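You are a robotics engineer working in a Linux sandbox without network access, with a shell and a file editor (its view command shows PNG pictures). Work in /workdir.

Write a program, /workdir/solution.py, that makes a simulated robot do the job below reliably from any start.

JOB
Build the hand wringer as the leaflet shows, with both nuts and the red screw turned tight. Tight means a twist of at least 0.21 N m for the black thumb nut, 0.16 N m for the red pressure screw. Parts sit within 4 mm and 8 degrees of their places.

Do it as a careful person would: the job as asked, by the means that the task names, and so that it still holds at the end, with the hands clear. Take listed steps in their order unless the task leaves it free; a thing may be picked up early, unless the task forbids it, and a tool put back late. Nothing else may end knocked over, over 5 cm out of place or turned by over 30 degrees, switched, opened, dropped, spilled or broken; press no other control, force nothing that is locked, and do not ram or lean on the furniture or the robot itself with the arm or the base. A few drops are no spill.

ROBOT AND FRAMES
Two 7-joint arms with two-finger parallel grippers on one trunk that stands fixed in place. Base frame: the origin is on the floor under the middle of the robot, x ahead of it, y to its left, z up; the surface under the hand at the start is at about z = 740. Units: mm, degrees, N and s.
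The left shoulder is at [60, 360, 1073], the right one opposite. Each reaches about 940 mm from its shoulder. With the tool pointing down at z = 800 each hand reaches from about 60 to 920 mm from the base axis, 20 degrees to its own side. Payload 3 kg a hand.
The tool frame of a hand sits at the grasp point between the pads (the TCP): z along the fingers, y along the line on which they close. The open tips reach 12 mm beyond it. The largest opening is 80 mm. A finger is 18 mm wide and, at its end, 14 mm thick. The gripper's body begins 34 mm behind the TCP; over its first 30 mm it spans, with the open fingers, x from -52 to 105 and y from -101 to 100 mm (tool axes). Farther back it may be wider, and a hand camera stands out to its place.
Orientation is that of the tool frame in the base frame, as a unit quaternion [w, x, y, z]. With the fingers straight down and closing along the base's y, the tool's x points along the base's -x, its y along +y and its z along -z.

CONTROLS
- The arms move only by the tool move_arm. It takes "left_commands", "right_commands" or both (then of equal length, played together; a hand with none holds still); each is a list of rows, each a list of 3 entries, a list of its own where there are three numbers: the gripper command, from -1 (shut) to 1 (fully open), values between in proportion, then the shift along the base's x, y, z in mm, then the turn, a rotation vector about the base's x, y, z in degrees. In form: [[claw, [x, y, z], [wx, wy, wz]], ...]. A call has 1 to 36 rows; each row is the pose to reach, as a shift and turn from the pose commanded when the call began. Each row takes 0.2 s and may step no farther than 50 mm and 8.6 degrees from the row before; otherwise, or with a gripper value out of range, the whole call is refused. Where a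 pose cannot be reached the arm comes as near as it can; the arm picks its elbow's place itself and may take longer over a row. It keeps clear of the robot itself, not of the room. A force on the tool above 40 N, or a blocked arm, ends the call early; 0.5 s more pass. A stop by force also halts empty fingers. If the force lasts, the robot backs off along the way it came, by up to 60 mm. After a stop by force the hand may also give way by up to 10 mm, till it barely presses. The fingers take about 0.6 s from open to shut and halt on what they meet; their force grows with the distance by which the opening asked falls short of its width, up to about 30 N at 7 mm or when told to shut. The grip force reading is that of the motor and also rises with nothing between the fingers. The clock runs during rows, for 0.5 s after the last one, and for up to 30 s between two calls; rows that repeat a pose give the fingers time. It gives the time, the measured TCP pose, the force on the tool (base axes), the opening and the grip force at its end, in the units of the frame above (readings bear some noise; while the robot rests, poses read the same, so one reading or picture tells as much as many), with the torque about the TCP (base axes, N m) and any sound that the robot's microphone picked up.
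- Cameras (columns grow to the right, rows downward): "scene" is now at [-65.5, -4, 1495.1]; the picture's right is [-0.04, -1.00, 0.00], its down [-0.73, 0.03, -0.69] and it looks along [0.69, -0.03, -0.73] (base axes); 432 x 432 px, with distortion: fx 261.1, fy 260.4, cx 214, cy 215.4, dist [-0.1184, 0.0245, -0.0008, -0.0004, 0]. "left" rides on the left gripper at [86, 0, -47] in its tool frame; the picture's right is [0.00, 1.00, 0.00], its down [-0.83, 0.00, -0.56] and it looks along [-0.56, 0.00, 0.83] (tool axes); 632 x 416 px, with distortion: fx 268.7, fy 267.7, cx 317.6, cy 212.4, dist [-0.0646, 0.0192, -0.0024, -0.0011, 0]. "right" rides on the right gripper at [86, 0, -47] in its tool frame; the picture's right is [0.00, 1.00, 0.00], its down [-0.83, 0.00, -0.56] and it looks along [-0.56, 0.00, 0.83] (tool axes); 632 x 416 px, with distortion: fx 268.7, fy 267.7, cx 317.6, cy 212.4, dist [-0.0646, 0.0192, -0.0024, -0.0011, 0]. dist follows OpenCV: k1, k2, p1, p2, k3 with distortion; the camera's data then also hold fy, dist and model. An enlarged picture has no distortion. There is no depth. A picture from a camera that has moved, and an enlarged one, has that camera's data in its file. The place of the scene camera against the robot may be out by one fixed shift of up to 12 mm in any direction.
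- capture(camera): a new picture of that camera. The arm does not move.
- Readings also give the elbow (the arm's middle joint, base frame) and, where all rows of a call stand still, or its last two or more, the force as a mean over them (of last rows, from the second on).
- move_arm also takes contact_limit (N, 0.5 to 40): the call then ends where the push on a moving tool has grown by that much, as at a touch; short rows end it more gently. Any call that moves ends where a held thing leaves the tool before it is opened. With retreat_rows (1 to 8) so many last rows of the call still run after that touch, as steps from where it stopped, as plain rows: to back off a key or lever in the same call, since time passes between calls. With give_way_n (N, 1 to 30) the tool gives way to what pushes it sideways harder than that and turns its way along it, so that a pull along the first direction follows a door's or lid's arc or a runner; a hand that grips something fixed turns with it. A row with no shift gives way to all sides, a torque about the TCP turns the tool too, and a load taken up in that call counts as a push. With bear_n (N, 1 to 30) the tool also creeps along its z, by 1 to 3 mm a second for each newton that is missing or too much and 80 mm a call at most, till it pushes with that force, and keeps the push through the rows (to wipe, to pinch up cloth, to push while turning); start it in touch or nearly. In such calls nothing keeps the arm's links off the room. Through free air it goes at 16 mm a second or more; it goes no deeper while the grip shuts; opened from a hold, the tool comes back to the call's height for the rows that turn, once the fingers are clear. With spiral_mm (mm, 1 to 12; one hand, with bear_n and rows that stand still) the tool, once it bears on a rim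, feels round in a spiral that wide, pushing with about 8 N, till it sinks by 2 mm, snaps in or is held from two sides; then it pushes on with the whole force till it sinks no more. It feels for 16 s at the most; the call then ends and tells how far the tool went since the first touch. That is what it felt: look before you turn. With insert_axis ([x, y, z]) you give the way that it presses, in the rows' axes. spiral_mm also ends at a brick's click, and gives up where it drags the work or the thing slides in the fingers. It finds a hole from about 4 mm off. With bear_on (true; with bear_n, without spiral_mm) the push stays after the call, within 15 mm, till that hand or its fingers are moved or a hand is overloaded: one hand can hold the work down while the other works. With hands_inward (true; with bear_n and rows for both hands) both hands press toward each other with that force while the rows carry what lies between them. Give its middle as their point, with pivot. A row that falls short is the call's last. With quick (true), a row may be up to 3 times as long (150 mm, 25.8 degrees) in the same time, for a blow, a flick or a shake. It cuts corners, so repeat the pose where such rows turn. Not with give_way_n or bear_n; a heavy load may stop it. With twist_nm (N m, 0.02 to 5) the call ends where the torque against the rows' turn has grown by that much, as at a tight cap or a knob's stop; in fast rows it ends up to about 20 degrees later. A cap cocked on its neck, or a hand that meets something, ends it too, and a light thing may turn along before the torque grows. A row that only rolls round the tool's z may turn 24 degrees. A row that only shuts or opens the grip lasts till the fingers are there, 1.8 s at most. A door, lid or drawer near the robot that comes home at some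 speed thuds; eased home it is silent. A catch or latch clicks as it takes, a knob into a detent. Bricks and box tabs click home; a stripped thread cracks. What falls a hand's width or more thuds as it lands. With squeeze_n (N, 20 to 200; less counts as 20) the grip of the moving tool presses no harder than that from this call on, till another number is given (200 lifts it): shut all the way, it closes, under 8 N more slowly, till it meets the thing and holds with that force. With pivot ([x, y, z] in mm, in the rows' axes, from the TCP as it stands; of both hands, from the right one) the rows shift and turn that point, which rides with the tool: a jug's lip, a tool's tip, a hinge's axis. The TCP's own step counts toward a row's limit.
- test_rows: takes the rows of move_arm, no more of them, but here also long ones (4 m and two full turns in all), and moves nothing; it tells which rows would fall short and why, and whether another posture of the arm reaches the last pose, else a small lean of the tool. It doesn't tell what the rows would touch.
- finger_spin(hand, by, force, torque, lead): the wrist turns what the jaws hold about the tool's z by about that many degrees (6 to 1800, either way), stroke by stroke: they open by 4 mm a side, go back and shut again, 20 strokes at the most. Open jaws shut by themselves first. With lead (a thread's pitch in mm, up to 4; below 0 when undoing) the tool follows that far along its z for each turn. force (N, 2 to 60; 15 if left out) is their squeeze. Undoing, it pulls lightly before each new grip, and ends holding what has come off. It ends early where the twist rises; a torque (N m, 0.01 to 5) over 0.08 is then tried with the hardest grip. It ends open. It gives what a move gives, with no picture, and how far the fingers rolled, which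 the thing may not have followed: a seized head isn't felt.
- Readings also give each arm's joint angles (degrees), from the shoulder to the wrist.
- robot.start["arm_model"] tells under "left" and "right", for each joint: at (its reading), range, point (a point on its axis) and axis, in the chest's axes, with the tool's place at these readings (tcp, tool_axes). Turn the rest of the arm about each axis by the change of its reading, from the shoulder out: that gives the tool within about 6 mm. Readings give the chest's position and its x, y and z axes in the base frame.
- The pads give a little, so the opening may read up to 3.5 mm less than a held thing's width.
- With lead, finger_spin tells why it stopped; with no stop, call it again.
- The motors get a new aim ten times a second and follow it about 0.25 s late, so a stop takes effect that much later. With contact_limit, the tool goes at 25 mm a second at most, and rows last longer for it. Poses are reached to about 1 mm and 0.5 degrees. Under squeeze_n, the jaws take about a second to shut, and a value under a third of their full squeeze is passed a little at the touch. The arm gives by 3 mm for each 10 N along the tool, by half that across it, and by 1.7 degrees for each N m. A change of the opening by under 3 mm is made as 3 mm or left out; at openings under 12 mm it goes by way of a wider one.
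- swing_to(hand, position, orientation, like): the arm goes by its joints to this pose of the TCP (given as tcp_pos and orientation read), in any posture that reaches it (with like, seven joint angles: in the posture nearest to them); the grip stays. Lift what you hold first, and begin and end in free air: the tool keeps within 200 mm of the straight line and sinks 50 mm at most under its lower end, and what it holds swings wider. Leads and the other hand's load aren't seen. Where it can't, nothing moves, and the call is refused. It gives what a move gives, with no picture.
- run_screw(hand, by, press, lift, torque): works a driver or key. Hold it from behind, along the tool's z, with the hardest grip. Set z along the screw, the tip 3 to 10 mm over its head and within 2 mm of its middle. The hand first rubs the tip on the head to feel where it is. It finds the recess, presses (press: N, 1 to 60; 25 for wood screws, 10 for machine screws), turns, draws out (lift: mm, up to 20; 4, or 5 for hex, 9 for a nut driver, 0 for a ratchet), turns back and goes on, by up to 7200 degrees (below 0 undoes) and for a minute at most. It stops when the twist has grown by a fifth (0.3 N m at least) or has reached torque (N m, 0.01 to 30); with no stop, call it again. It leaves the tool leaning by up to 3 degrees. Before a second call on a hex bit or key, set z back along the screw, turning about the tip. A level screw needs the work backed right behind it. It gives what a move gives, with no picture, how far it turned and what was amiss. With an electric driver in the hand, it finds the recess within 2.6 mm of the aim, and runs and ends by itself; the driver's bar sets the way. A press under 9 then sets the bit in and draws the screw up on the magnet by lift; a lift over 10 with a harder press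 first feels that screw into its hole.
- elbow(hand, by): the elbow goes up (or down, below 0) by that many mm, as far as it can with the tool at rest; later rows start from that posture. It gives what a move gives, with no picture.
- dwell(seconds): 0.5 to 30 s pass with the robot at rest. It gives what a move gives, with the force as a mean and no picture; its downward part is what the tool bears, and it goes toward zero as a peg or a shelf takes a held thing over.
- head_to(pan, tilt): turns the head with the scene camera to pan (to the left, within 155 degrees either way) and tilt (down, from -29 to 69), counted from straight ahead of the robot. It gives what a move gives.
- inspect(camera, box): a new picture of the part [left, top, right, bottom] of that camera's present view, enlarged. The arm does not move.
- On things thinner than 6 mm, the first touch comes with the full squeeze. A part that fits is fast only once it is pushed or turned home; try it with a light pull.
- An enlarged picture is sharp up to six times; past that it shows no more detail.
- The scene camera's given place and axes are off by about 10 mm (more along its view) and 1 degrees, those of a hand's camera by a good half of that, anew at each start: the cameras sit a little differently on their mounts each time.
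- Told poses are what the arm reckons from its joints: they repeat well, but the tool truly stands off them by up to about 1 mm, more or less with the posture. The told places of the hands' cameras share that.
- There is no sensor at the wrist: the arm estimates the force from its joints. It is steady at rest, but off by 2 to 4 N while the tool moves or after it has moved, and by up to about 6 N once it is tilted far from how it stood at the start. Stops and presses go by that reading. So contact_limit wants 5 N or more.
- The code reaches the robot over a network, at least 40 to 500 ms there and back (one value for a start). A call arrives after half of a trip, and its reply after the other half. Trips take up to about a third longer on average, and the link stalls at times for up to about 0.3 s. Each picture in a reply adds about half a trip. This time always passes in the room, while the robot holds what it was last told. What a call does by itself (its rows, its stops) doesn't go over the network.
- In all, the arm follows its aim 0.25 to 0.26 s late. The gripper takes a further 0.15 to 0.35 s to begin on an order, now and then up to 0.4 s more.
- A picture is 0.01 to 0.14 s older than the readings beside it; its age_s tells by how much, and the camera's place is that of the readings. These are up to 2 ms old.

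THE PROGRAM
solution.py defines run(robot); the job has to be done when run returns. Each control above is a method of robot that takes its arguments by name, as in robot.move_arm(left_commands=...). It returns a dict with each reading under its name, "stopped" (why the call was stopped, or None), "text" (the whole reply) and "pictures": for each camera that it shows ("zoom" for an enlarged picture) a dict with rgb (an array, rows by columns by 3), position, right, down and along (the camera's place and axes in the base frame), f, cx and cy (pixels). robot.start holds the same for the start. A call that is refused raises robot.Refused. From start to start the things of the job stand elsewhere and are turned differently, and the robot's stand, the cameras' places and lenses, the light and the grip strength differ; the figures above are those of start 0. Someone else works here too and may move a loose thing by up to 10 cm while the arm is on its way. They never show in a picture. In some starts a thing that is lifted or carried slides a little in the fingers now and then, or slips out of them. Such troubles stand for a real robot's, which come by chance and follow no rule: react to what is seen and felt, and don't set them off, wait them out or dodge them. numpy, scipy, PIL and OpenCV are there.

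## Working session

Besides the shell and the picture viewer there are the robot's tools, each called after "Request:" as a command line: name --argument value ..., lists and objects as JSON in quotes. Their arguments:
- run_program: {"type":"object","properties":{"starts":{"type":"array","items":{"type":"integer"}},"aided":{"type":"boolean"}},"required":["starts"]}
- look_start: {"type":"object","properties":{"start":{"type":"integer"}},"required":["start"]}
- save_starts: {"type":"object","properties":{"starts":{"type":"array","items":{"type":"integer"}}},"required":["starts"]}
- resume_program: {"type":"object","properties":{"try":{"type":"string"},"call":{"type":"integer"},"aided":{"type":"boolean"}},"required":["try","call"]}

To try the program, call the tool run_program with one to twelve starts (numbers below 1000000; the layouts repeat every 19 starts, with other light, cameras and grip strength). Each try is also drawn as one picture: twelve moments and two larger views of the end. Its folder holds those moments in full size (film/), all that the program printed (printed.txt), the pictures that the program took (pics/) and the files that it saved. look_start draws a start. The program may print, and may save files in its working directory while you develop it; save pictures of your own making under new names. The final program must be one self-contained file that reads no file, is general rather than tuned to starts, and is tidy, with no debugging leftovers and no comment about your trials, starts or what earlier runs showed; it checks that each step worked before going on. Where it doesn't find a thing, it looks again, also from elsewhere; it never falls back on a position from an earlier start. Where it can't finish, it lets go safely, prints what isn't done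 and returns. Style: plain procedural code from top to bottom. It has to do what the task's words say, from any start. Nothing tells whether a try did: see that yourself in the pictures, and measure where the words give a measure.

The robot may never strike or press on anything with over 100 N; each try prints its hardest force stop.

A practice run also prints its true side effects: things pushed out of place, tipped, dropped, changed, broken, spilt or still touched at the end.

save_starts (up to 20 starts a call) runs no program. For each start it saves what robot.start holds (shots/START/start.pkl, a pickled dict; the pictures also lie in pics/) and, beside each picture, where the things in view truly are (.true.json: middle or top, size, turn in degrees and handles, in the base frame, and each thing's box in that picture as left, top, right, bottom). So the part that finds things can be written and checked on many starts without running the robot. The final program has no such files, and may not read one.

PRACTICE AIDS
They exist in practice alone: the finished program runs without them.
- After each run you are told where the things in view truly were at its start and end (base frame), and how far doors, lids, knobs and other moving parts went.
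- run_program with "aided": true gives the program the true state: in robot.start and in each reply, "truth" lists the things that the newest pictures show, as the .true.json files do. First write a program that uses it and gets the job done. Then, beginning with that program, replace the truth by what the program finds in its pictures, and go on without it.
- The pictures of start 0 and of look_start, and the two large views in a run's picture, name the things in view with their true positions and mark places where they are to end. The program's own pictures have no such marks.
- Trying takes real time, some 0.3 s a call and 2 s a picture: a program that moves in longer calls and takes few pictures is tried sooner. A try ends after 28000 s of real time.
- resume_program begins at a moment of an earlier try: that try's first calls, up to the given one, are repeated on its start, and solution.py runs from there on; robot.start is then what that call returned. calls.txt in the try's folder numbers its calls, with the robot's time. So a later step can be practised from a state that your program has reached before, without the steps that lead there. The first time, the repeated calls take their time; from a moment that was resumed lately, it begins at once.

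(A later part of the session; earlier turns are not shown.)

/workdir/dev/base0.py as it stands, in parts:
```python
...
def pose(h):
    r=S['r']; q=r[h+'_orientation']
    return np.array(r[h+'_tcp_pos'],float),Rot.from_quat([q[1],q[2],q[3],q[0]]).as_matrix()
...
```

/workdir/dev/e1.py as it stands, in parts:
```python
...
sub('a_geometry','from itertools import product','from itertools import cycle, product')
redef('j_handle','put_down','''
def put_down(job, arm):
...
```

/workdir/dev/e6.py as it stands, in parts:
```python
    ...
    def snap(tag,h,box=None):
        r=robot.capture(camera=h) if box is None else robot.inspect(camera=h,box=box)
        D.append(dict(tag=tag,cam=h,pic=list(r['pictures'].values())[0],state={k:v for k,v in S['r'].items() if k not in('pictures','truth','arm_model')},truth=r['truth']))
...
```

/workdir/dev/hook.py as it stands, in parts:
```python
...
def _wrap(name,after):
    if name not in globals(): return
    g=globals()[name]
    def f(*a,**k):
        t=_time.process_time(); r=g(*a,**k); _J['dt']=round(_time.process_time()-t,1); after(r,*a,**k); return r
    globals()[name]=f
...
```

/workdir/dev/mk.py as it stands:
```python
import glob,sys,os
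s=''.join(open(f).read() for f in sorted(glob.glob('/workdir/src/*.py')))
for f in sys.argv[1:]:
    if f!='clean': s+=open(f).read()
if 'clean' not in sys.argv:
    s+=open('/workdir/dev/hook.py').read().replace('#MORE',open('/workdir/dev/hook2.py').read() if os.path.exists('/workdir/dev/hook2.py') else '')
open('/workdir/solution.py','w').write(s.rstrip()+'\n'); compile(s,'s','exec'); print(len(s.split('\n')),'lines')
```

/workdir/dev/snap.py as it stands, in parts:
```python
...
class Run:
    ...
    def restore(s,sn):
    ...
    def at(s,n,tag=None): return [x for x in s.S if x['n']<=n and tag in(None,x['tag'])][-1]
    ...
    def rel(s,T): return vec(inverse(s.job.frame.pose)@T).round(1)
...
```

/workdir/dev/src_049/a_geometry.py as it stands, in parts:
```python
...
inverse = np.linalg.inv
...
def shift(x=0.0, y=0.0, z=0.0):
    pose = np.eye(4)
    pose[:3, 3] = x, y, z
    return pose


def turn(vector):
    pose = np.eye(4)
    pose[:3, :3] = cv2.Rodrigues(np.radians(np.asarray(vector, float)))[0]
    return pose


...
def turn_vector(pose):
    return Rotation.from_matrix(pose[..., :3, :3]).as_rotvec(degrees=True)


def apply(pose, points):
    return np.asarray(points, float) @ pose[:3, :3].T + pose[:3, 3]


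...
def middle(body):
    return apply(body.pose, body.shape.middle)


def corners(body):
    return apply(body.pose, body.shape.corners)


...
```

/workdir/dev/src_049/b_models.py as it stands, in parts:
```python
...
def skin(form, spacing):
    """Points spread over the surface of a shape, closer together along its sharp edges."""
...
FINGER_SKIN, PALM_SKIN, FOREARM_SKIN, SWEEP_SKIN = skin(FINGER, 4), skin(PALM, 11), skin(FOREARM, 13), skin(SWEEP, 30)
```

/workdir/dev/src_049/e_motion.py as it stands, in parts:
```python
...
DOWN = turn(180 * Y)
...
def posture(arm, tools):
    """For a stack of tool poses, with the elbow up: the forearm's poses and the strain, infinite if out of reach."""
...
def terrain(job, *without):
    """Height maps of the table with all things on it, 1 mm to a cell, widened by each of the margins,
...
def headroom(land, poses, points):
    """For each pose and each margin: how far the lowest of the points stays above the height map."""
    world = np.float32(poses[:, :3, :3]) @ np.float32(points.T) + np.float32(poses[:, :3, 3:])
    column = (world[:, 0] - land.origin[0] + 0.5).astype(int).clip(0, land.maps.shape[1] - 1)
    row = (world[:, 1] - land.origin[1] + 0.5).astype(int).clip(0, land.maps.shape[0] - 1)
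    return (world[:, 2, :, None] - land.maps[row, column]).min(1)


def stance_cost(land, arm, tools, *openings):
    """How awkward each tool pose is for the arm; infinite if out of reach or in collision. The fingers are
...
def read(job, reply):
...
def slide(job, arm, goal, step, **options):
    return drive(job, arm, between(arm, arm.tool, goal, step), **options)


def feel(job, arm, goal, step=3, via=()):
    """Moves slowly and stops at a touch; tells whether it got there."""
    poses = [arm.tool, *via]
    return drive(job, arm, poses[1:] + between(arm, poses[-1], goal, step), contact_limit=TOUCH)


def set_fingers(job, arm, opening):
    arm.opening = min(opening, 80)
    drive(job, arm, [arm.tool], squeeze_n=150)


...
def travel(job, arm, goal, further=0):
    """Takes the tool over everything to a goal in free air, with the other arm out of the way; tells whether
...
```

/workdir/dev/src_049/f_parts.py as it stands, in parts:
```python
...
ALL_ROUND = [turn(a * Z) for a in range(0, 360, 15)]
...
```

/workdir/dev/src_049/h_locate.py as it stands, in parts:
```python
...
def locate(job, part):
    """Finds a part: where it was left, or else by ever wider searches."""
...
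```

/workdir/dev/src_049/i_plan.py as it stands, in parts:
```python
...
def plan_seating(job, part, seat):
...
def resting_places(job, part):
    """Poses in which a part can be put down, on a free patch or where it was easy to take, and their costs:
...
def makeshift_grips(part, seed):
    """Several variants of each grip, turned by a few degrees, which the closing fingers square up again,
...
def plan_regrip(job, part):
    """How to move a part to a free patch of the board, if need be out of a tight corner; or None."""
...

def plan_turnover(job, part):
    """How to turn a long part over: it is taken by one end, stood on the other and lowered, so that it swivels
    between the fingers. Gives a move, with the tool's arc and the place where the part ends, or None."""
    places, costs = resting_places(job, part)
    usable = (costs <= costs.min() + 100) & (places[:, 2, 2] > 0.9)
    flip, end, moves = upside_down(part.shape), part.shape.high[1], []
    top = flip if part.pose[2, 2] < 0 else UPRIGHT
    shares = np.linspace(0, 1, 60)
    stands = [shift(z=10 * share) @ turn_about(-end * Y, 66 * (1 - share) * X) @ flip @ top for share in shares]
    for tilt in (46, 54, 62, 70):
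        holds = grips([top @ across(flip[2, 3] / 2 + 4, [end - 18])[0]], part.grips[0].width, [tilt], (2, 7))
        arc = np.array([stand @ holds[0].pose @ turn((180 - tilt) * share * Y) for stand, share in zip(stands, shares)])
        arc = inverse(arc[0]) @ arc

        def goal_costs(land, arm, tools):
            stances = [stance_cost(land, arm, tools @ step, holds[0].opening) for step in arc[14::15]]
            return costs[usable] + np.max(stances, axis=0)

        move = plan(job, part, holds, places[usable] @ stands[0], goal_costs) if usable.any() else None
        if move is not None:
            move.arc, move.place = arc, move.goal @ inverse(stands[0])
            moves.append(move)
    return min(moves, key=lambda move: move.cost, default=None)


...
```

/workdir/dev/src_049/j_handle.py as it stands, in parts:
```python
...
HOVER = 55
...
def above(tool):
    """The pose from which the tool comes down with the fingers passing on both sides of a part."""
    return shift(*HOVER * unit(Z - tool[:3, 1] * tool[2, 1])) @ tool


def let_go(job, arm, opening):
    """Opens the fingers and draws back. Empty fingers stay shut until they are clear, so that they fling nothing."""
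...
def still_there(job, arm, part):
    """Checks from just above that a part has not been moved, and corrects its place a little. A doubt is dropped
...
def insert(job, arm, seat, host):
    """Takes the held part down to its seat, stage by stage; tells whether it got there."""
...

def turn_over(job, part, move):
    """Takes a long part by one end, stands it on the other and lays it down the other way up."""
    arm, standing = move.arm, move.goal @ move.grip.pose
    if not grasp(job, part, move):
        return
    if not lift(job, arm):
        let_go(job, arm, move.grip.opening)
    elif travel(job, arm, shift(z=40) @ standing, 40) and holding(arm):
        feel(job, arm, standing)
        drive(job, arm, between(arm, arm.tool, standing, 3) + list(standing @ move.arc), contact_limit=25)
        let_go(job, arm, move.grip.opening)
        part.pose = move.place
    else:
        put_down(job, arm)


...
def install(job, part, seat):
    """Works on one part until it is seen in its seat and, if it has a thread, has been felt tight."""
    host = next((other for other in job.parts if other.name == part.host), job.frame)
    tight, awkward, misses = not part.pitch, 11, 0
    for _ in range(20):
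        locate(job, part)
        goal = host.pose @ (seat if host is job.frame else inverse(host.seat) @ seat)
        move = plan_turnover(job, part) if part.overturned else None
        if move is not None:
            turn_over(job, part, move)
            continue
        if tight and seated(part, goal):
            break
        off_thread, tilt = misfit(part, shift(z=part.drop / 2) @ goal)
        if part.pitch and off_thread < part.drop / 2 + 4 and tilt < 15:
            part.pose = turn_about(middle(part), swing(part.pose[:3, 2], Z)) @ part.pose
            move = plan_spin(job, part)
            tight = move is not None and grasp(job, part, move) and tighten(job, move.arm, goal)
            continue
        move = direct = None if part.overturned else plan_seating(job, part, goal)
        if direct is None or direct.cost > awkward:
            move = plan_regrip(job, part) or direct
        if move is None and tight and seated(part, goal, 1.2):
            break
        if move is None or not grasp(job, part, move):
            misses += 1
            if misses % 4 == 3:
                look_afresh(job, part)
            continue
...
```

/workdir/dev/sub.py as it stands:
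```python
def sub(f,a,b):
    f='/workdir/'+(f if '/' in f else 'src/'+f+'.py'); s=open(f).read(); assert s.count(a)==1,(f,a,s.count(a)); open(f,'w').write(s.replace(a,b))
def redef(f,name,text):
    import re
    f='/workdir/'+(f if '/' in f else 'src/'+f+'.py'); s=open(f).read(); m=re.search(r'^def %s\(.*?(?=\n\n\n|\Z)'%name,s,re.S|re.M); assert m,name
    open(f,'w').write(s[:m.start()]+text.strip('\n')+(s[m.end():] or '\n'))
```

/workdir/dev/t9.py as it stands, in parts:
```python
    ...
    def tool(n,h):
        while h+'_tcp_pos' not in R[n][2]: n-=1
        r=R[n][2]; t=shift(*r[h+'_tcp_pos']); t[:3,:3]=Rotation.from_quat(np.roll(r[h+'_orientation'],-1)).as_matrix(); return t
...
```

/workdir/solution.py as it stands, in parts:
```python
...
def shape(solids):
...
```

```bash
cd /workdir; cat dev/lib.py | head -30; grep -h "tool in part" runs/*/log.txt | sed -E 's/.*tool in part \[ *([^]]*)\].*/\1/' | awk '{y=$2<0?-$2:$2; if (y>40) print}' | awk 'NR%3==1' | head -20; grep -l -E "tool in part \[ *-?[0-9.]+ +-?([5-9][0-9]|1[0-9][0-9])\." runs/*/log.txt; cat dev/resc.py dev/sh_survey.py | head -80
```

```text
import sys,glob,json,pickle,time
for f in sorted(glob.glob('/workdir/src/*.py')): exec(compile(open(f).read(),f,'exec'))
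np.set_printoptions(precision=2,suppress=True,linewidth=160)
def pinhole(d):
    d=dict(d)
    if 'dist' in d:
        K=np.array([[d['f'],0,d['cx']],[0,d['fy'],d['cy']],[0,0,1]]); K2=K.copy(); K2[1,1]=d['f']
        d['rgb']=cv2.undistort(d['rgb'],K,np.array(d['dist']),None,K2)
    return d
def loadpic(f):
    c=json.load(open(f[:-4]+'.json')); c['rgb']=cv2.imread(f)[:,:,::-1].copy(); return pinhole(c)
CAMT=np.eye(4); CAMT[:3,:3]=np.array([[0,1,0],[-0.8271,0,-0.562],[-0.562,0,0.8271]]).T; CAMT[:3,3]=86,0,-47
def handb(T,w): return [Record(shape=FINGER,pose=T@turn(a*Z)@shift(y=w/2)) for a in (0,180)]+[Record(shape=PALM,pose=T)]
def mk(d,hand=True,mount=np.eye(4),gain=(1,1,1)):
    p=make_picture(pinhole(d),mount,gain,[])
    if hand: p.robot=handb(p.told@inverse(CAMT),80)
    return p
def draw(p,targets,bodies,sc=1.0):
    im=cv2.resize((255*(p.rgb.clip(0,255)/255)**0.7).astype(np.uint8),None,fx=sc,fy=sc,interpolation=cv2.INTER_CUBIC)
    for b in targets:
        l=outline(p,b,bodies,900)
        if len(l.points)<5: continue
        find_edges(p,l,2); ok=(l.merits*(abs(l.offsets)<2.5*l.noise[:,None])).max(1)>0.3
        for u,o in zip((project(p,l.points)+.5)*sc-.5,ok):
            x,y=int(round(u[0])),int(round(u[1]))
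            if 0<=y<im.shape[0] and 0<=x<im.shape[1]: im[y,x]=(255,255,0) if o else (255,0,255)
    return im
def mont(ims,cols,out='/tmp/a.png'):
    h=max(i.shape[0] for i in ims); w=max(i.shape[1] for i in ims); M=np.zeros((h*((len(ims)+cols-1)//cols),w*cols,3),np.uint8)
    for k,i in enumerate(ims): M[k//cols*h:k//cols*h+i.shape[0],k%cols*w:k%cols*w+i.shape[1]]=i
1.  41.7 12.5 -0.6  0.6 90.3
-0.8 105.8  16.2  -8.4   9.3  89.4
-0.9 106.6  16.   -6.    7.1  89.3
-0.8 106.4  14.9 -10.4  11.4  89.8
-1.1 106.3  16.   -5.1   6.2  89.3
runs/028_start214/log.txt
# resc.py run nseated lost nkinds [extra.py]: solution.py that goes on from a clean run
exec(open('/workdir/dev/clean.py').read())
r=Clean(sys.argv[1]); job=r.job; homes=[None if p.pose is None else [p.pose@s for s in p.alike] for p in job.parts]; r.seat(int(sys.argv[2])); lost=int(sys.argv[3])
def plain(x):
    if isinstance(x,np.ndarray): return 'np.array(%r)'%x.tolist()
    if isinstance(x,dict): return '{'+','.join('%r:%s'%(k,plain(v)) for k,v in x.items())+'}'
    if isinstance(x,(list,tuple)): return '['+','.join(map(plain,x))+']'
    return repr(x.item() if isinstance(x,np.generic) else x)
sn=dict(poses=[b.pose for b in job.bodies],seats=[p.seat for p in job.parts],leaf=job.leaflet.shape.high[1],cams=[(c.mount,c.gain) for c in r.cams()],lost=lost,homes=homes[lost])
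open('/tmp/res.py','w').write('''
_sn=%s
_su=set_up
def set_up(robot):
    st=dict(robot.dwell(seconds=0.5)); st['pictures']={c:robot.capture(camera=c)['pictures'][c] for c in('scene','left','right')}
    robot.f.seek(0); robot.f.truncate(); robot.dump('start',{},st); _J['n']=0
    job=_su(Record(start=st)); job.robot=robot; job.scene.place=camera_pose(st['pictures']['scene'])
    job.arms[0].usual_joints=[8.1,4.8,4.1,106.8,-0.4,68.4,12.4]; job.arms[1].usual_joints=[1.3,-4.4,1.9,120.7,0.2,63.7,3.1]
    return job
def get_to_know(job):
    sn=_sn
    for b,p in zip(job.bodies,sn['poses']): b.pose=p
    for b,p in zip(job.parts,sn['seats']): b.seat=p
    job.leaflet.shape=leaflet_shape(sn['leaf'])
    if sn['lost']>=0: job.parts[sn['lost']].pose=None; job.parts[sn['lost']].homes=sn['homes']
    for c,v in zip((job.scene,job.arms[0].camera,job.arms[1].camera),sn['cams']): c.mount,c.gain=v
    for k in job.kit: k.seats=k.seats[sum(p.seat is not None for p in job.parts if p.name==k.name):]
    job.kit=[k for k in job.kit if k.seats][:%s]
'''%(plain(sn),sys.argv[4]))
os.system('python3 /workdir/dev/mk.py /tmp/res.py '+' '.join(sys.argv[5:]))

_su=set_up
def set_up(robot):
    st=dict(robot.dwell(seconds=0.5)); st['pictures']={c:robot.capture(camera=c)['pictures'][c] for c in('scene','left','right')}
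    robot.f.seek(0); robot.f.truncate(); robot.dump('start',{},st); _J['n']=0
    job=_su(Record(start=st)); job.robot=robot
    job.arms[0].usual_joints=[8.1,4.8,4.1,106.8,-0.4,68.4,12.4]; job.arms[1].usual_joints=[1.3,-4.4,1.9,120.7,0.2,63.7,3.1]
    return job
_gk=get_to_know
def get_to_know(job):
    _gk(job)
    _pk.dump(dict(poses=[b.pose for b in job.bodies],leaf=job.leaflet.shape.high[1],cams=[(c.mount,c.gain) for c in (job.scene,job.arms[0].camera,job.arms[1].camera)]),open('survey.pkl','wb'))
    raise Unfinished('survey only')
```

```bash
cd /workdir; cat > /tmp/t.py <<'E'
exec(open('/workdir/dev/snap.py').read())
import time
r=Run('046_start492'); sn=r.at(10000,'plan'); sn=[s for s in r.S if s['tag']=='plan'][0]
job,part,arm=r.restore(sn)
for p in job.parts: print(p.name,None if p.pose is None else r.rel(p.pose))
print(vec(job.frame.pose),r.rel(job.leaflet.pose))
F=job.frame.pose
byname=lambda n:next(p for p in job.parts if p.name==n)
g,bar,beam=byname('drip gutter'),byname('top bar'),byname('pressure beam')
g.pose=F@shift(423-565,-463+50,0.2)@turn(90*Z); beam.pose=F@shift(422-565,-307+50,6)@turn(84*Z)
t=time.time(); print(plan_seating(job,g,F@g.seats[0]),plan_regrip(job,g),time.time()-t)
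t=time.time(); m=plan_regrip(job,bar); print(time.time()-t)
if m: print(m.cost,vec(m.grip.pose),r.rel(bar.pose@m.same@m.grip.pose),r.rel(m.goal))
E
OMP_NUM_THREADS=1 python3 /tmp/t.py
```

```text
drip gutter [ -89.9 -434.8    0.     1.    -1.3   89.9]
crank roller [-150.    15.5   21.8   -0.1   78.5    0. ]
apron board [-95.4 314.    7.5  -0.    0.   90. ]
apron board [-95.5 395.9   6.8  -0.   -0.   90. ]
plain roller [-90.  224.7  21.5  -0.   -0.   89.9]
bearing block [ 85.5 337.5  -0.2  -2.7  -1.6  -0.1]
bearing block [ 85.2 400.3   0.3   4.7  -0.1  -0.2]
red spring [ 84.7 278.7   0.3   0.6   0.9 134.7]
red spring [  84.5  223.3    0.2   -1.6   -0.4 -136.3]
pressure beam [ -90.  -258.3    4.6    0.     0.1   90. ]
top bar [ -90.2 -340.4    5.3    0.1    0.1   89.9]
thumb nut [  85.8 -290.2   -1.5    1.     1.    -0.6]
thumb nut [  99.2 -235.5   -1.3   -0.6   -0.2    0.5]
pressure screw [  80.6 -434.6    1.8   -5.3    3.8   89.4]
screw holder [  79.9 -428.7   -1.4   -0.5    0.   179.6]
[664.92  50.02 747.7   -0.     0.02   0.06] [ 164.1 -394.8   -9.    -0.    -0.    -4. ]
None None 3.956531047821045
6.00520920753479
```

```bash
cd /workdir; cat > /tmp/t0.py <<'E'
exec(open('/workdir/dev/snap.py').read())
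import time
r=Run('046_start492'); sn=[s for s in r.S if s['tag']=='plan'][0]
job,part,arm=r.restore(sn)
F=job.frame.pose
byname=lambda n:next(p for p in job.parts if p.name==n)
g,bar,beam=byname('drip gutter'),byname('top bar'),byname('pressure beam')
g.pose=F@shift(423-565,-463+50,0.2)@turn(90*Z); beam.pose=F@shift(422-565,-307+50,6)@turn(84*Z)
E
cat > /tmp/t.py <<'E'
exec(open('/tmp/t0.py').read())
for p in (g,bar):
    goals,costs=resting_places(job,p); k=np.argsort(costs)[:6]
    print(p.name,np.isfinite(costs).sum(),[(r.rel(goals[i]).tolist(),round(costs[i],1)) for i in k])
    land=terrain(job,p); holds=makeshift_grips(p,0)
    picks=np.array([p.pose@s@h.start for h in holds for s in p.alike]); op=np.repeat([(h.opening,h.width) for h in holds],len(p.alike),axis=0)
    c=stance_cost(land,job.arms[1],picks,*op.T); print(np.isfinite(c).sum(),[ (r.rel(picks[i])[:3].tolist(),round(c[i],1)) for i in np.argsort(c)[:4]])
E
OMP_NUM_THREADS=1 python3 /tmp/t.py; grep -n -B3 -A12 -E "tool in part \[ *-?[0-9.]+ +-?([5-9][0-9]|1[0-9][0-9])\." runs/028_start214/log.txt | cut -c1-190 | head -40
```

```text
drip gutter 342 [([190.0, -40.0, 0.0, 0.0, -0.0, -30.1], np.float64(4.5)), ([190.0, -40.0, 0.0, 0.0, -0.0, -60.1], np.float64(4.5)), ([190.0, -40.0, 0.0, -0.0, -0.0, 29.9], np.float64(4.5)), ([190.0, -40.0, 0.0, -0.0, -0.0, 59.9], np.float64(4.5)), ([190.0, -40.0, 0.0, 0.0, -0.0, -120.1], np.float64(4.5)), ([190.0, -40.0, 0.0, 0.0, -0.0, -150.1], np.float64(4.5))]
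0 [([-81.8, -413.0, 20.2], np.float64(inf)), ([-202.2, -413.0, 20.2], np.float64(inf)), ([-170.6, -413.0, 20.2], np.float64(inf)), ([-113.4, -413.0, 20.2], np.float64(inf))]
top bar 192 [([190.0, -40.0, 0.1, 0.0, -0.0, -30.1], np.float64(4.1)), ([190.0, -40.0, 0.1, -0.0, -0.0, 149.9], np.float64(4.1)), ([160.0, 0.0, -8.9, 0.0, -0.0, -0.1], np.float64(4.1)), ([160.0, 0.0, -8.9, -0.0, -0.0, 179.9], np.float64(4.1)), ([175.0, 20.0, -8.9, -0.0, -0.0, 179.9], np.float64(4.2)), ([175.0, 20.0, -8.9, 0.0, -0.0, -0.1], np.float64(4.2))]
94 [([12.5, -340.5, 17.2], np.float64(0.4)), ([15.9, -340.5, 20.1], np.float64(0.4)), ([19.3, -340.5, 20.1], np.float64(0.4)), ([17.7, -340.5, 17.2], np.float64(0.4))]
18- 813.1 #48     elbow right [32.9, 25.7, 26.9, 108.1, -18.2, 55.6, -29.9] 
19- 824.3 #52 grasp True 50.0 [-101.    44.8    7.4   -0.7   -2.3   11. ] 0.8
20- 832.2 #55     elbow right [50.9, 28.7, 7.3, 111.2, -13.6, 44.4, -33.6] 
21: 834.6 #58   measure True [-99.4  45.4  44.    3.6  -2.1  10.4] tool in part [ -1.3 107.   15.2  -7.5   8.   90.2] 0.58 1.2
22- 843.1 #61 put down
23- 851.6 #66 look apron board True [-99.2  43.3   8.2  -0.5  -3.8  11.4] 0.92 1.4
24- 851.6 #66 plan apron board None 0.2
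25- 851.6 #66 plan apron board None 0.2
26- 851.6 #66 plan apron board right 17.6 w 49.7 57.7 pick [-122.   151.5   20.3   -5.5   -1.   101.3] put [-225.2   15.5   13.4   -2.4    1.4  120. ] 0.9
27- 860.9 #69     elbow right [42.4, 30.1, 15.6, 111.6, -15.0, 42.5, -35.0] 
28- 869.2 #73 grasp True 50.0 [-99.6  42.9   8.2  -0.5  -3.8  11.5] 0.78
29- 875.7 #76     elbow right [44.1, 29.0, 14.0, 112.4, -16.0, 41.3, -32.4] 
30: 878.2 #79   measure True [-99.9  44.2  51.7  -0.1  -2.6  10.1] tool in part [ -2.3 110.5  13.8  -2.1   2.4  91. ] 0.66 1.2
31- 886.4 #82 put down
32- 894.9 #87 look apron board True [-99.1  45.5   8.2  -0.6  -3.4  11.8] 0.9 1.4
33- 894.9 #87 plan apron board None 0.2
34- 894.9 #87 plan apron board None 0.2
35- 894.9 #87 plan apron board right 17.1 w 49.7 63.7 pick [-121.6  149.8   21.9   -8.1    1.7  101.4] put [-223.3   12.2   15.    -5.8    3.4  119.9] 0.9
36- 903.9 #90     elbow right [37.0, 24.6, 22.7, 109.3, -17.3, 53.4, -30.7] 
37- 915.0 #94 grasp True 50.0 [-99.3  45.4   8.2  -0.6  -3.4  11.8] 0.76
38- 922.4 #97     elbow right [38.2, 30.2, 20.9, 110.8, -23.2, 46.1, -27.4] 
39: 924.9 #100   measure True [-97.9  47.2  40.8   5.2  -2.5  11.5] tool in part [ -0.8 105.8  16.2  -8.4   9.3  89.4] 0.72 0.3
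40- 932.2 #103 put down
41- 940.8 #108 look apron board True [-99.2  43.5   8.2  -0.5  -3.6  11.6] 0.91 1.4
42- 940.8 #108 plan apron board None 0.2
43- 940.8 #108 plan apron board None 0.2
44- 940.8 #108 plan apron board right 17.1 w 49.7 63.7 pick [-121.5  147.8   22.    -8.2    1.5  101.3] put [-223.3   12.2   15.    -5.8    3.4  119.9] 0.9
45- 950.2 #111     elbow right [49.6, 22.8, 8.8, 109.9, -10.0, 52.3, -35.5] 
46- 961.2 #115 grasp True 49.6 [-99.6  43.3   8.2  -0.5  -3.6  11.7] 0.76
47: 970.1 #120   measure True [-97.6  45.4  48.6   1.   -2.6  11.9] tool in part [ -1.3 106.4  16.1  -5.2   6.1  89.2] 0.79 0.3
48- 977.6 #123 put down
49- 986.2 #128 look apron board True [-99.6  43.3   8.2  -0.5  -3.6  11.3] 0.9 1.4
50- 986.2 #128 plan apron board None 0.2
51- 986.2 #128 plan apron board None 0.2
52- 986.2 #128 plan apron board right 17.6 w 49.7 57.7 pick [-122.1  151.5   20.4   -5.3   -0.9  101.2] put [-225.2   15.5   13.4   -2.4    1.4  120. ] 0.9
53- 995.4 #131     elbow right [42.4, 30.2, 15.5, 111.5, -14.3, 42.5, -35.1] 
54-1004.2 #135 grasp True 50.0 [-100.    43.     8.2   -0.5   -3.6   11.4] 0.76
55-1010.9 #138     elbow right [43.9, 28.8, 14.3, 112.7, -15.9, 41.1, -32.5] 
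56:1013.3 #141   measure True [-100.9   47.5   32.9   10.    -1.8   10.1] tool in part [ -0.6 110.9  13.2 -10.1  10.5  90.4] 0.9 0.3
57-1021.0 #144 put down
```

```bash
cd /workdir; cat > /tmp/e.py <<'E'
import sys
sys.path.insert(0,'dev')
from sub import sub
sub('i_plan','''def plan_turnover(job, part):''','''def plan_drag(job, part):
    """How to slide a long, flat part that lies too close to something to where the fingers can take it.
    Gives a move, with the tool's pose on the part and the step; or None, also if there is no need."""
    land, bottom = terrain(job, part), corners(part)[:, 2].min()
    picks = np.array([part.pose @ same @ grip.start for grip in part.grips for same in part.alike])
    openings = np.repeat([grip.opening for grip in part.grips], len(part.alike))

    def taking(step):
        return min(stance_cost(land, arm, shift(*step) @ picks, openings).min() for arm in job.arms)

    flat = not part.small and part.axis is None and abs(part.pose[2, 2]) > 0.95
    if not flat or bottom > job.frame.pose[2, 3] + 10 or np.isfinite(taking(0 * Z)):
        return None
    heading = turn(np.degrees(np.arctan2(-part.pose[0, 1], part.pose[1, 1])) * Z)
    tools = np.array([shift(*middle(part)[:2], bottom + 16) @ heading @ same @ DOWN for same in part.alike])
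    body, best = skin(part.shape, 8), None
    for spin, length in product(ALL_ROUND, (14, 24, 36, 50)):
        step = apply(heading @ spin, length * X)
        way = np.array([shift(*share * step + 3 * Z) @ part.pose for share in np.linspace(4 / length, 1, 8)])
        if headroom(land, way, body)[:, 0].min() > 0:
            costs = [stance_cost(land, arm, tools, 80) + stance_cost(land, arm, shift(*step) @ tools, 80)
                     for arm in job.arms] + taking(step) + length / 15
            side, k = np.unravel_index(costs.argmin(), costs.shape)
            if costs.min() < (best.cost if best else np.inf):
                best = Record(cost=costs.min(), arm=job.arms[side], tool=tools[k], step=step)
    return best


def plan_turnover(job, part):''')
sub('j_handle','''def turn_over(job, part, move):''','''def drag(job, part, move):
    """Sets the open fingertips on a part, or in it if it is hollow, and slides it along."""
    arm = move.arm
    if travel(job, arm, above(move.tool), HOVER) and still_there(job, arm, part):
        feel(job, arm, shift(z=-5) @ move.tool, 2)
        slide(job, arm, shift(*move.step) @ arm.tool, 2, bear_n=8)
        let_go(job, arm, 80)
        part.pose = shift(*move.step) @ part.pose


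def turn_over(job, part, move):''')
sub('j_handle','''    tight, awkward, misses = not part.pitch, 11, 0
''','''    tight, awkward, misses, drags = not part.pitch, 11, 0, 0
''')
sub('j_handle','''        move = direct = None if part.overturned else plan_seating(job, part, goal)
''','''        move = plan_drag(job, part) if drags < 3 else None
        if move is not None:
            drag(job, part, move)
            drags += 1
            continue
        move = direct = None if part.overturned else plan_seating(job, part, goal)
''')
E
python3 /tmp/e.py; cat >> dev/hook2.py <<'E'
_wrap('plan_drag',lambda r,job,part:r and log('PLAN DRAG',part.name,r.arm.name,round(r.cost,1),r.step,rel(r.tool@DOWN),_J['dt']))
_wrap('drag',lambda r,job,part,m:log('DRAGGED',rel(part.pose)))
E
cat > /tmp/t.py <<'E'
exec(open('/tmp/t0.py').read())
def tr(p):
    t=time.time(); m=plan_drag(job,p); print(p.name,round(time.time()-t,1),m and (m.arm.name,round(m.cost,1),m.step,r.rel(m.tool@DOWN)))
    if m:
        old=p.pose; p.pose=shift(*m.step)@old; d=plan_seating(job,p,F@p.seats[0]); print('   then',d and round(d.cost,1)); p.pose=old
tr(g); tr(bar); tr(beam); tr(byname('thumb nut')); tr(byname('crank roller'))
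a=[p for p in job.parts if p.name=='apron board']; tr(a[0])
a[0].pose=shift(y=25)@a[0].pose; tr(a[0]); tr(a[1])
for x,y,yaw in((-140,-400,90),(-30,-405,92),(-150,-420,80),(-60,-450,90)):
    g.pose=F@shift(x,y,0)@turn(yaw*Z); tr(g)
E
OMP_NUM_THREADS=1 python3 /tmp/t.py; sed -n 55,85p runs/049_start504/calls.txt | tr '\n' ';'
```

```text
drip gutter 2.8 ('right', np.float64(1.7), array([  0.01, -14.  ,   0.  ]), array([-142. , -413. ,   16.2,   -0. ,   -0. ,   90. ]))
   then 0.9
top bar 2.4 ('right', np.float64(2.8), array([-12.12,   7.  ,   0.  ]), array([ -90.2, -340.4,   21. ,   -0. ,   -0. ,   89.9]))
   then 4.7
pressure beam 0.3 None
thumb nut 0.2 None
crank roller 0.2 None
apron board 0.2 None
apron board 2.7 ('left', np.float64(2.3), array([  6.23, -23.18,   0.  ]), array([-95.4, 339. ,  24. ,   0. ,  -0. , -90. ]))
   then 1.4
apron board 2.7 ('left', np.float64(2.0), array([-6.22, 23.18,  0.  ]), array([-95.5, 395.9,  23.2,   0. ,  -0. , -90. ]))
   then 1.4
drip gutter 1.4 ('right', np.float64(2.3), array([  0.02, -24.  ,   0.  ]), array([-140., -400.,   16.,   -0.,   -0.,   90.]))
   then 1.9
drip gutter 0.3 None
drip gutter 0.2 None
drip gutter 0.2 None
55 145.2 s inspect;56 148.1 s move_arm;57 149.4 s elbow;58 149.8 s inspect;59 155.3 s move_arm;60 156.5 s elbow;61 156.9 s inspect;62 162.8 s move_arm;63 164.1 s elbow;64 166.5 s move_arm;65 167.0 s inspect;66 173.5 s move_arm;67 175.0 s move_arm;68 176.5 s elbow;69 179.9 s move_arm;70 181.3 s elbow;71 181.8 s inspect;72 186.3 s move_arm;73 186.8 s inspect;74 191.1 s move_arm;75 191.6 s inspect;76 196.5 s move_arm;77 199.8 s move_arm;78 201.1 s elbow;79 201.5 s inspect;80 206.1 s move_arm;81 206.5 s inspect;82 210.9 s move_arm;83 211.3 s inspect;84 221.7 s move_arm;85 222.1 s inspect;
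```

```bash
cd /workdir; cat > /tmp/e.py <<'E'
import sys
sys.path.insert(0,'dev')
from sub import sub
sub('i_plan','''    if not flat or bottom > job.frame.pose[2, 3] + 10 or np.isfinite(taking(0 * Z)):
        return None
''','''    present = taking(0 * Z) if flat and bottom < job.frame.pose[2, 3] + 10 else 0
    if present < 7:
        return None
''')
sub('i_plan','''            if costs.min() < (best.cost if best else np.inf):
                best = Record(cost=costs.min(), arm''','''            if costs.min() < (best.cost if best else present):
                best = Record(cost=costs.min(), arm''')
E
python3 /tmp/e.py; cat > /tmp/x.py <<'E'
_in=install
def install(job,part,seat):
    _in(job,part,seat)
    for name,side,step in (('top bar',1,(-12,-12,0)),('pressure beam',1,(20,0,0)),('apron board',0,(0,14,0))):
        p=max((p for p in job.parts if p.name==name),key=lambda p:p.pose[1,3]); locate(job,p); before=p.pose
        heading=turn(np.degrees(np.arctan2(-p.pose[0,1],p.pose[1,1]))*Z); arm=job.arms[side]
        tools=np.array([shift(*middle(p)[:2],corners(p)[:,2].min()+16)@heading@s@DOWN for s in p.alike])
        c=stance_cost(terrain(job,p),arm,tools,80)
        drag(job,p,Record(arm=arm,tool=tools[c.argmin()],step=np.array(step,float))); locate(job,p)
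        log('TEST',name,step,(p.pose-before)[:3,3],turn_vector(p.pose@inverse(before)))
E
OMP_NUM_THREADS=1 python3 dev/resc.py 049_start504 0 -1 1 /tmp/x.py
```

```text
2065 lines
```

Request:
resume_program --try "049_start504" --call 70

```text
start 504: the program ran to its end; ended at 858 s after 257 calls; force stops 0; side effects: none; picture: runs/050_start504/film.png
truly, at the start (base frame, mm): drip gutter middle [475.0, -485.0, 761.0], turned 0.0 degrees; crank roller middle [394.0, -72.0, 765.0], turned -90.0 degrees; plain roller middle [475.0, 176.0, 770.0], turned 0.0 degrees; bearing block middle [653.0, 376.0, 764.0], turned -77.0 degrees; red spring middle [650.0, 230.0, 761.0], turned -90.0 degrees; apron board middle [470.0, 265.0, 759.0], turned 0.0 degrees; bearing block middle [650.0, 290.0, 764.0], turned -90.0 degrees; red spring middle [650.0, 175.0, 761.0], turned -90.0 degrees; apron board middle [470.0, 347.0, 759.0], turned 0.0 degrees; black pressure beam middle [422.0, -307.0, 761.0], turned 174.0 degrees; green top bar middle [475.0, -392.0, 766.0], turned 0.0 degrees; black thumb nut middle [657.0, -392.0, 756.0], turned -34.0 degrees; black thumb nut middle [655.0, -283.0, 756.0], turned 93.0 degrees; red pressure screw middle [645.0, -480.0, 784.0], turned -90.0 degrees; wringer leaflet middle [843.0, -354.0, 873.0], turned -94.0 degrees; screw holder middle [645.0, -480.0, 769.0], turned -90.0 degrees
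truly, at the end (base frame, mm): drip gutter middle [423.0, -463.0, 761.0], turned 0.0 degrees; crank roller middle [394.0, -72.0, 765.0], turned -90.0 degrees; plain roller middle [475.0, 176.0, 770.0], turned 0.0 degrees; bearing block middle [653.0, 376.0, 764.0], turned -77.0 degrees; red spring middle [650.0, 230.0, 761.0], turned -90.0 degrees; apron board middle [470.0, 265.0, 759.0], turned 0.0 degrees; bearing block middle [650.0, 290.0, 764.0], turned -90.0 degrees; red spring middle [650.0, 175.0, 761.0], turned -90.0 degrees; apron board middle [470.0, 347.0, 759.0], turned 0.0 degrees; black pressure beam middle [422.0, -307.0, 761.0], turned 174.0 degrees; green top bar middle [475.0, -392.0, 766.0], turned 0.0 degrees; black thumb nut middle [657.0, -392.0, 756.0], turned -34.0 degrees; black thumb nut middle [655.0, -283.0, 756.0], turned 93.0 degrees; red pressure screw middle [645.0, -480.0, 784.0], turned -90.0 degrees; screw holder middle [645.0, -480.0, 769.0], turned -90.0 degrees
Stopped: the drip gutter would not go into its place
Not done: drip gutter, crank roller, apron board, apron board, plain roller, bearing block, bearing block, red spring, red spring, pressure beam, top bar, thumb nut, thumb nut, pressure screw, turning the crank straight down
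```

```bash
cd /workdir; cut -c1-330 runs/050_start504/log.txt | grep -v elbow | head -40
```

```text
 210.5 #10 look drip gutter False [ -89.8 -433.1    1.4   -0.9    0.7  -90.2] 0.28 3.5
 254.5 #28 stock 5.5 [('drip gutt', [-142.0, -413.0, 1.0]), ('crank rol', [-150.0, 15.0, 21.0]), ('apron boa', [-95.0, 397.0, 6.0]), ('apron boa', [-95.0, 314.0, 5.0]), ('plain rol', [-90.0, 225.0, 20.0]), ('bearing b', [86.0, 339.0, -0.0]), ('bearing b', [88.0, 428.0, 0.0]), ('red sprin', [85.0, 280.0, -0.0]), ('red sprin', [85
 280.1 #37 look drip gutter True [-142.2 -413.3    0.7   -0.8   -0.7  -90.1] 0.82 2.5
 280.1 #37 plan drip gutter None 0.2
 280.1 #37 plan drip gutter None 0.2
 280.1 #37 plan drip gutter None 0.5
 280.1 #37 plan drip gutter None 0.5
 280.1 #37 plan drip gutter None 0.5
 280.1 #37 plan drip gutter None 0.5
 295.7 #43 look drip gutter True [-141.7 -413.4    0.4   -1.    -0.9  -90.1] 0.81 1.1
 295.7 #43 plan drip gutter None 0.2
 295.7 #43 plan drip gutter None 0.2
 295.7 #43 plan drip gutter None 0.5
 295.7 #43 plan drip gutter None 0.5
 295.7 #43 plan drip gutter None 0.5
 295.7 #43 plan drip gutter None 0.5
 311.1 #49 look drip gutter True [-142.  -413.4    0.6   -1.2   -1.   -90.1] 0.82 1.2
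 311.1 #49 plan drip gutter None 0.2
 311.1 #49 plan drip gutter None 0.2
 311.1 #49 plan drip gutter None 0.5
 311.1 #49 plan drip gutter None 0.5
 311.1 #49 plan drip gutter None 0.6
 311.1 #49 plan drip gutter None 0.5
 356.3 #66 stock 5.3 [('drip gutt', [-142.0, -413.0, 0.0]), ('crank rol', [-149.0, 15.0, 21.0]), ('apron boa', [-95.0, 397.0, 6.0]), ('apron boa', [-95.0, 314.0, 6.0]), ('plain rol', [-90.0, 225.0, 20.0]), ('bearing b', [85.0, 339.0, -0.0]), ('bearing b', [88.0, 428.0, 0.0]), ('red sprin', [85.0, 280.0, 0.0]), ('red sprin', [84.
 371.6 #70 look drip gutter True [-140.3 -414.     1.1   -1.1   -1.   -89.9] 0.57 1.6
 371.6 #70 AFRESH
 382.9 #75 look drip gutter True [-143.3 -413.3    0.4   -1.2   -1.7  -90.5] 0.72 1.1
 382.9 #75 plan drip gutter None 0.2
 382.9 #75 plan drip gutter None 0.2
 382.9 #75 plan drip gutter None 0.5
 382.9 #75 plan drip gutter None 0.5
 382.9 #75 plan drip gutter None 0.5
 382.9 #75 plan drip gutter None 0.5
 396.7 #80 look drip gutter True [-142.2 -413.3    0.8    0.6   -0.6   90.1] 0.62 1.7
 396.7 #80 plan drip gutter None 0.2
 396.7 #80 plan drip gutter None 0.2
 396.7 #80 plan drip gutter None 0.5
 396.7 #80 plan drip gutter None 0.5
 396.7 #80 plan drip gutter None 0.5
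 396.7 #80 plan drip gutter None 0.5
```

```bash
cd /workdir; cat > /tmp/t.py <<'E'
exec(open('/workdir/dev/snap.py').read())
r=Run('050_start504')
print(len(r.S),[ (s['tag'],s['n']) for s in r.S][:12])
sn=[s for s in r.S if s['tag']=='plan'][0]
job,part,arm=r.restore(sn)
for p in job.parts: print(p.name,None if p.pose is None else r.rel(p.pose))
print(vec(job.frame.pose),vec(job.board.pose),r.rel(job.leaflet.pose),job.leaflet.shape.high)
print(plan_drag(job,part))
land=terrain(job,part); body=skin(part.shape,8)
for l in (0,4,14,24): print(l,headroom(land,np.array([shift(0,-l,3)@part.pose]),body))
E
OMP_NUM_THREADS=1 python3 /tmp/t.py; grep -c "plan_drag" solution.py
```

```text
52 [('look', 1), ('everywhere', 10), ('look', 28), ('plan', 37), ('look', 38), ('plan', 43), ('look', 44), ('plan', 49), ('everywhere', 49), ('look', 66), ('look', 71), ('plan', 75)]
drip gutter [-142.2 -413.3    0.7   -0.8   -0.7  -90.1]
crank roller [-149.5   15.2   20.7   -0.1   79.2    0.2]
apron board [-95.3 396.7   5.5  -0.    0.   90.1]
apron board [-95.1 314.5   5.3  -0.1   0.   90.1]
plain roller [-89.9 225.4  20.1  -0.1   0.   90. ]
bearing block [ 85.7 338.9  -0.2  -3.   -2.9   0. ]
bearing block [  88.1  428.5    0.5    3.8   15.3 -166.4]
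red spring [ 84.8 279.7  -0.3  -0.3  -0.1  -3.9]
red spring [ 84.8 224.9  -0.9   0.5   0.5  41.7]
pressure beam [-142.4 -257.1    5.7   -0.2    0.1   83.7]
top bar [ -89.9 -341.9    6.3   -0.    -0.    89.9]
thumb nut [  91.6 -342.2    0.4    0.9    1.1  -86.8]
thumb nut [  89.6 -234.     0.5   -0.5    0.2   -0.9]
pressure screw [  78.7 -434.     3.2   -2.3    3.6   89.7]
screw holder [  79.5 -430.2    0.6   -0.3    0.4  179.5]
[565.34 -49.48 748.52   0.06  -0.06   0.05] [565.34 -49.48 748.52   0.06  -0.06   0.05] [ 181. -295.   -9.   -0.   -0.   -4.] [200. 235. 268.]
None
0 [[  3.21   3.21   3.21   3.2  -19.16]]
4 [[ 3.22  3.21  3.21  3.2  -2.71]]
14 [[3.23 3.22 3.22 3.21 3.2 ]]
24 [[ 3.24  3.23  3.23  3.22 -1.88]]
3
```

```bash
cd /workdir; cat >> /tmp/t.py <<'E'
bottom=corners(part)[:,2].min()
heading = turn(np.degrees(np.arctan2(-part.pose[0, 1], part.pose[1, 1])) * Z)
tools = np.array([shift(*middle(part)[:2], bottom + 16) @ heading @ same @ DOWN for same in part.alike])
print([vec(t@DOWN) for t in tools])
for arm in job.arms:
    fo,c=posture(arm,tools); print(arm.name,c,stance_cost(land,arm,tools,80),headroom(land,tools,PALM_SKIN),headroom(land,fo,FOREARM_SKIN))
picks = np.array([part.pose @ same @ grip.start for grip in part.grips for same in part.alike])
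openings = np.repeat([grip.opening for grip in part.grips], len(part.alike))
for l in (0,14,24): print(l,[stance_cost(land,a,shift(y=-l)@picks,openings).min() for a in job.arms])
E
OMP_NUM_THREADS=1 python3 /tmp/t.py | tail -14
```

```text
0 [[  3.21   3.21   3.21   3.2  -19.16]]
4 [[ 3.22  3.21  3.21  3.2  -2.71]]
14 [[3.23 3.22 3.22 3.21 3.2 ]]
24 [[ 3.24  3.23  3.23  3.22 -1.88]]
[array([ 423.48, -462.7 ,  764.24,   -0.  ,   -0.  ,  -90.01]), array([ 423.48, -462.7 ,  764.24,    0.  ,   -0.  ,   89.99])]
left [inf inf] [inf inf] [[39.85 39.85 39.84 39.84 39.82]
 [38.91 38.91 38.9  38.89 38.87]] [[144.65 144.65 144.63 144.62 144.61]
 [144.65 144.65 144.63 144.62 144.61]]
right [inf inf] [inf inf] [[39.85 39.85 39.84 39.84 39.82]
 [38.91 38.91 38.9  38.89 38.87]] [[144.94 144.94 144.92 144.86 144.86]
 [144.94 144.94 144.92 144.86 144.86]]
0 [np.float64(inf), np.float64(inf)]
14 [np.float64(inf), np.float64(0.5670322142823331)]
24 [np.float64(inf), np.float64(0.1623296060104198)]
```

```bash
cd /workdir; cat > /tmp/e.py <<'E'
import sys
sys.path.insert(0,'dev')
from sub import sub
sub('i_plan','''    tools = np.array([shift(*middle(part)[:2], bottom + 16) @ heading @ same @ DOWN for same in part.alike])
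''','''    tools = np.array([shift(*middle(part)[:2], bottom + 16) @ heading @ spin @ DOWN @ turn(tilt * Y)
                      for spin, tilt in product(ALL_ROUND[6::12], (0, 12, -12, 24, -24))])
''')
sub('i_plan','''            costs = [stance_cost(land, arm, tools, 80) + stance_cost(land, arm, shift(*step) @ tools, 80)
''','''            costs = [stance_cost(land, arm, tools, 0) + stance_cost(land, arm, shift(*step) @ tools, 0)
''')
sub('j_handle','''    """Sets the open fingertips on a part, or in it if it is hollow, and slides it along."""
    arm = move.arm
    if travel(job, arm, above(move.tool), HOVER) and still_there(job, arm, part):
        feel(job, arm, shift(z=-5) @ move.tool, 2)
        slide(job, arm, shift(*move.step) @ arm.tool, 2, bear_n=8)
        let_go(job, arm, 80)
        part.pose = shift(*move.step) @ part.pose
''','''    """Sets the shut fingertips on a part, or in it if it is hollow, and slides it along."""
    arm = move.arm
    if travel(job, arm, above(move.tool), HOVER) and still_there(job, arm, part):
        set_fingers(job, arm, 0)
        feel(job, arm, shift(z=-5) @ move.tool, 2)
        slide(job, arm, shift(*move.step) @ arm.tool, 2, bear_n=8)
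        let_go(job, arm, 0)
        part.pose = shift(*move.step) @ part.pose
''')
E
python3 /tmp/e.py; cat > /tmp/t.py <<'E'
exec(open('/workdir/dev/snap.py').read())
r=Run('050_start504')
sn=[s for s in r.S if s['tag']=='plan'][0]
job,part,arm=r.restore(sn); F=job.frame.pose
def tr(p):
    t=time.time(); m=plan_drag(job,p); print(p.name,round(time.time()-t,1),m and (m.arm.name,round(m.cost,1),m.step,r.rel(m.tool@DOWN)),end=' ')
    old=p.pose
    if m: p.pose=shift(*m.step)@old
    d=plan_seating(job,p,F@p.seats[0]); print('   then',d and round(d.cost,1)); p.pose=old
tr(part)
for dx in (-50,0,50,100):
    for b in job.bodies: b.pose=shift(dx)@b.pose
    F=job.frame.pose
    for x,y,yaw in((-140,-400,90),(-142,-413,90),(-30,-405,92),(-150,-420,80),(-60,-450,90),(-185,-410,90)):
        part.pose=F@shift(x,y,0)@turn(yaw*Z); print(dx,x,y,end=' '); tr(part)
    for b in job.bodies: b.pose=shift(-dx)@b.pose
E
OMP_NUM_THREADS=1 python3 /tmp/t.py
```

```text
drip gutter 2.2 ('right', np.float64(3.3), array([ -3.63, -13.52,   0.  ]), array([-142.2, -413.1,   16.3,   -0. ,   12.1,   -0.1]))    then 1.6
-50 -140 -400 drip gutter 0.9 ('right', np.float64(4.7), array([ 18.03, -31.16,   0.  ]), array([-140. , -400. ,   15.9,   -0.1,   12.1,   -0. ]))    then 3.2
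-50 -142 -413 drip gutter 1.5 ('right', np.float64(3.9), array([ -3.61, -13.53,   0.  ]), array([-142. , -413. ,   15.9,   -0.1,   12.1,   -0. ]))    then 2.8
-50 -30 -405 drip gutter 0.3 None    then None
-50 -150 -420 drip gutter 0.2 None    then 4.9
-50 -60 -450 drip gutter 0.2 None    then 0.5
-50 -185 -410 drip gutter 1.1 ('right', np.float64(3.6), array([  3.64, -13.52,   0.  ]), array([-185. , -410. ,   15.9,   -0.1,   12.1,   -0. ]))    then 3.9
0 -140 -400 drip gutter 1.2 ('right', np.float64(4.2), array([  0.02, -24.  ,   0.  ]), array([-140. , -400. ,   15.9,   -0.1,   12.1,   -0. ]))    then 2.5
0 -142 -413 drip gutter 2.0 ('right', np.float64(3.2), array([ -3.61, -13.53,   0.  ]), array([-142. , -413. ,   15.9,   -0.1,   12.1,   -0. ]))    then 1.5
0 -30 -405 drip gutter 0.3 None    then None
0 -150 -420 drip gutter 0.2 None    then 3.5
0 -60 -450 drip gutter 0.2 None    then 0.5
0 -185 -410 drip gutter 1.5 ('right', np.float64(3.1), array([ 12.02, -20.77,   0.  ]), array([-185. , -410. ,   15.9,   -0.1,   12.1,   -0. ]))    then 3.1
50 -140 -400 drip gutter 1.5 ('right', np.float64(2.2), array([  0.02, -24.  ,   0.  ]), array([-140. , -400. ,   15.9,   -0.1,    0.1,   -0. ]))    then 1.9
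50 -142 -413 drip gutter 2.8 ('right', np.float64(1.6), array([ -3.61, -13.53,   0.  ]), array([-142. , -413. ,   15.9,   -0.1,    0.1,   -0. ]))    then 0.9
50 -30 -405 drip gutter 0.3 None    then None
50 -150 -420 drip gutter 0.2 None    then 3.5
50 -60 -450 drip gutter 0.2 None    then 0.5
50 -185 -410 drip gutter 2.1 ('right', np.float64(2.8), array([  3.64, -13.52,   0.  ]), array([-185. , -410. ,   15.9,   -0.1,   12.1,   -0. ]))    then 1.9
100 -140 -400 drip gutter 1.6 ('right', np.float64(2.2), array([  0.02, -24.  ,   0.  ]), array([-140. , -400. ,   15.9,   -0.1,    0.1,   -0. ]))    then 1.9
100 -142 -413 drip gutter 2.9 ('right', np.float64(1.6), array([ -3.61, -13.53,   0.  ]), array([-142. , -413. ,   15.9,   -0.1,    0.1,   -0. ]))    then 0.9
100 -30 -405 drip gutter 0.3 None    then None
100 -150 -420 drip gutter 0.2 None    then 3.6
100 -60 -450 drip gutter 0.2 None    then 0.5
100 -185 -410 drip gutter 2.6 ('right', np.float64(1.6), array([ -3.61, -13.53,   0.  ]), array([-185. , -410. ,   15.9,   -0.1,    0.1,   -0. ]))    then 1.9
```

```bash
cd /workdir; sed -i 's|np.linspace(4 / length, 1, 8)|np.linspace(6 / length, 1, 8)|' src/i_plan.py; sed -i 's|@heading@s@DOWN for s in p.alike\])|@heading@s@DOWN@turn(t*Y) for s in ALL_ROUND[6::12] for t in (0,12,-12)])|; s|tools,80)|tools,0)|' /tmp/x.py; OMP_NUM_THREADS=1 python3 dev/resc.py 049_start504 0 -1 1 /tmp/x.py
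```

```text
2067 lines
```

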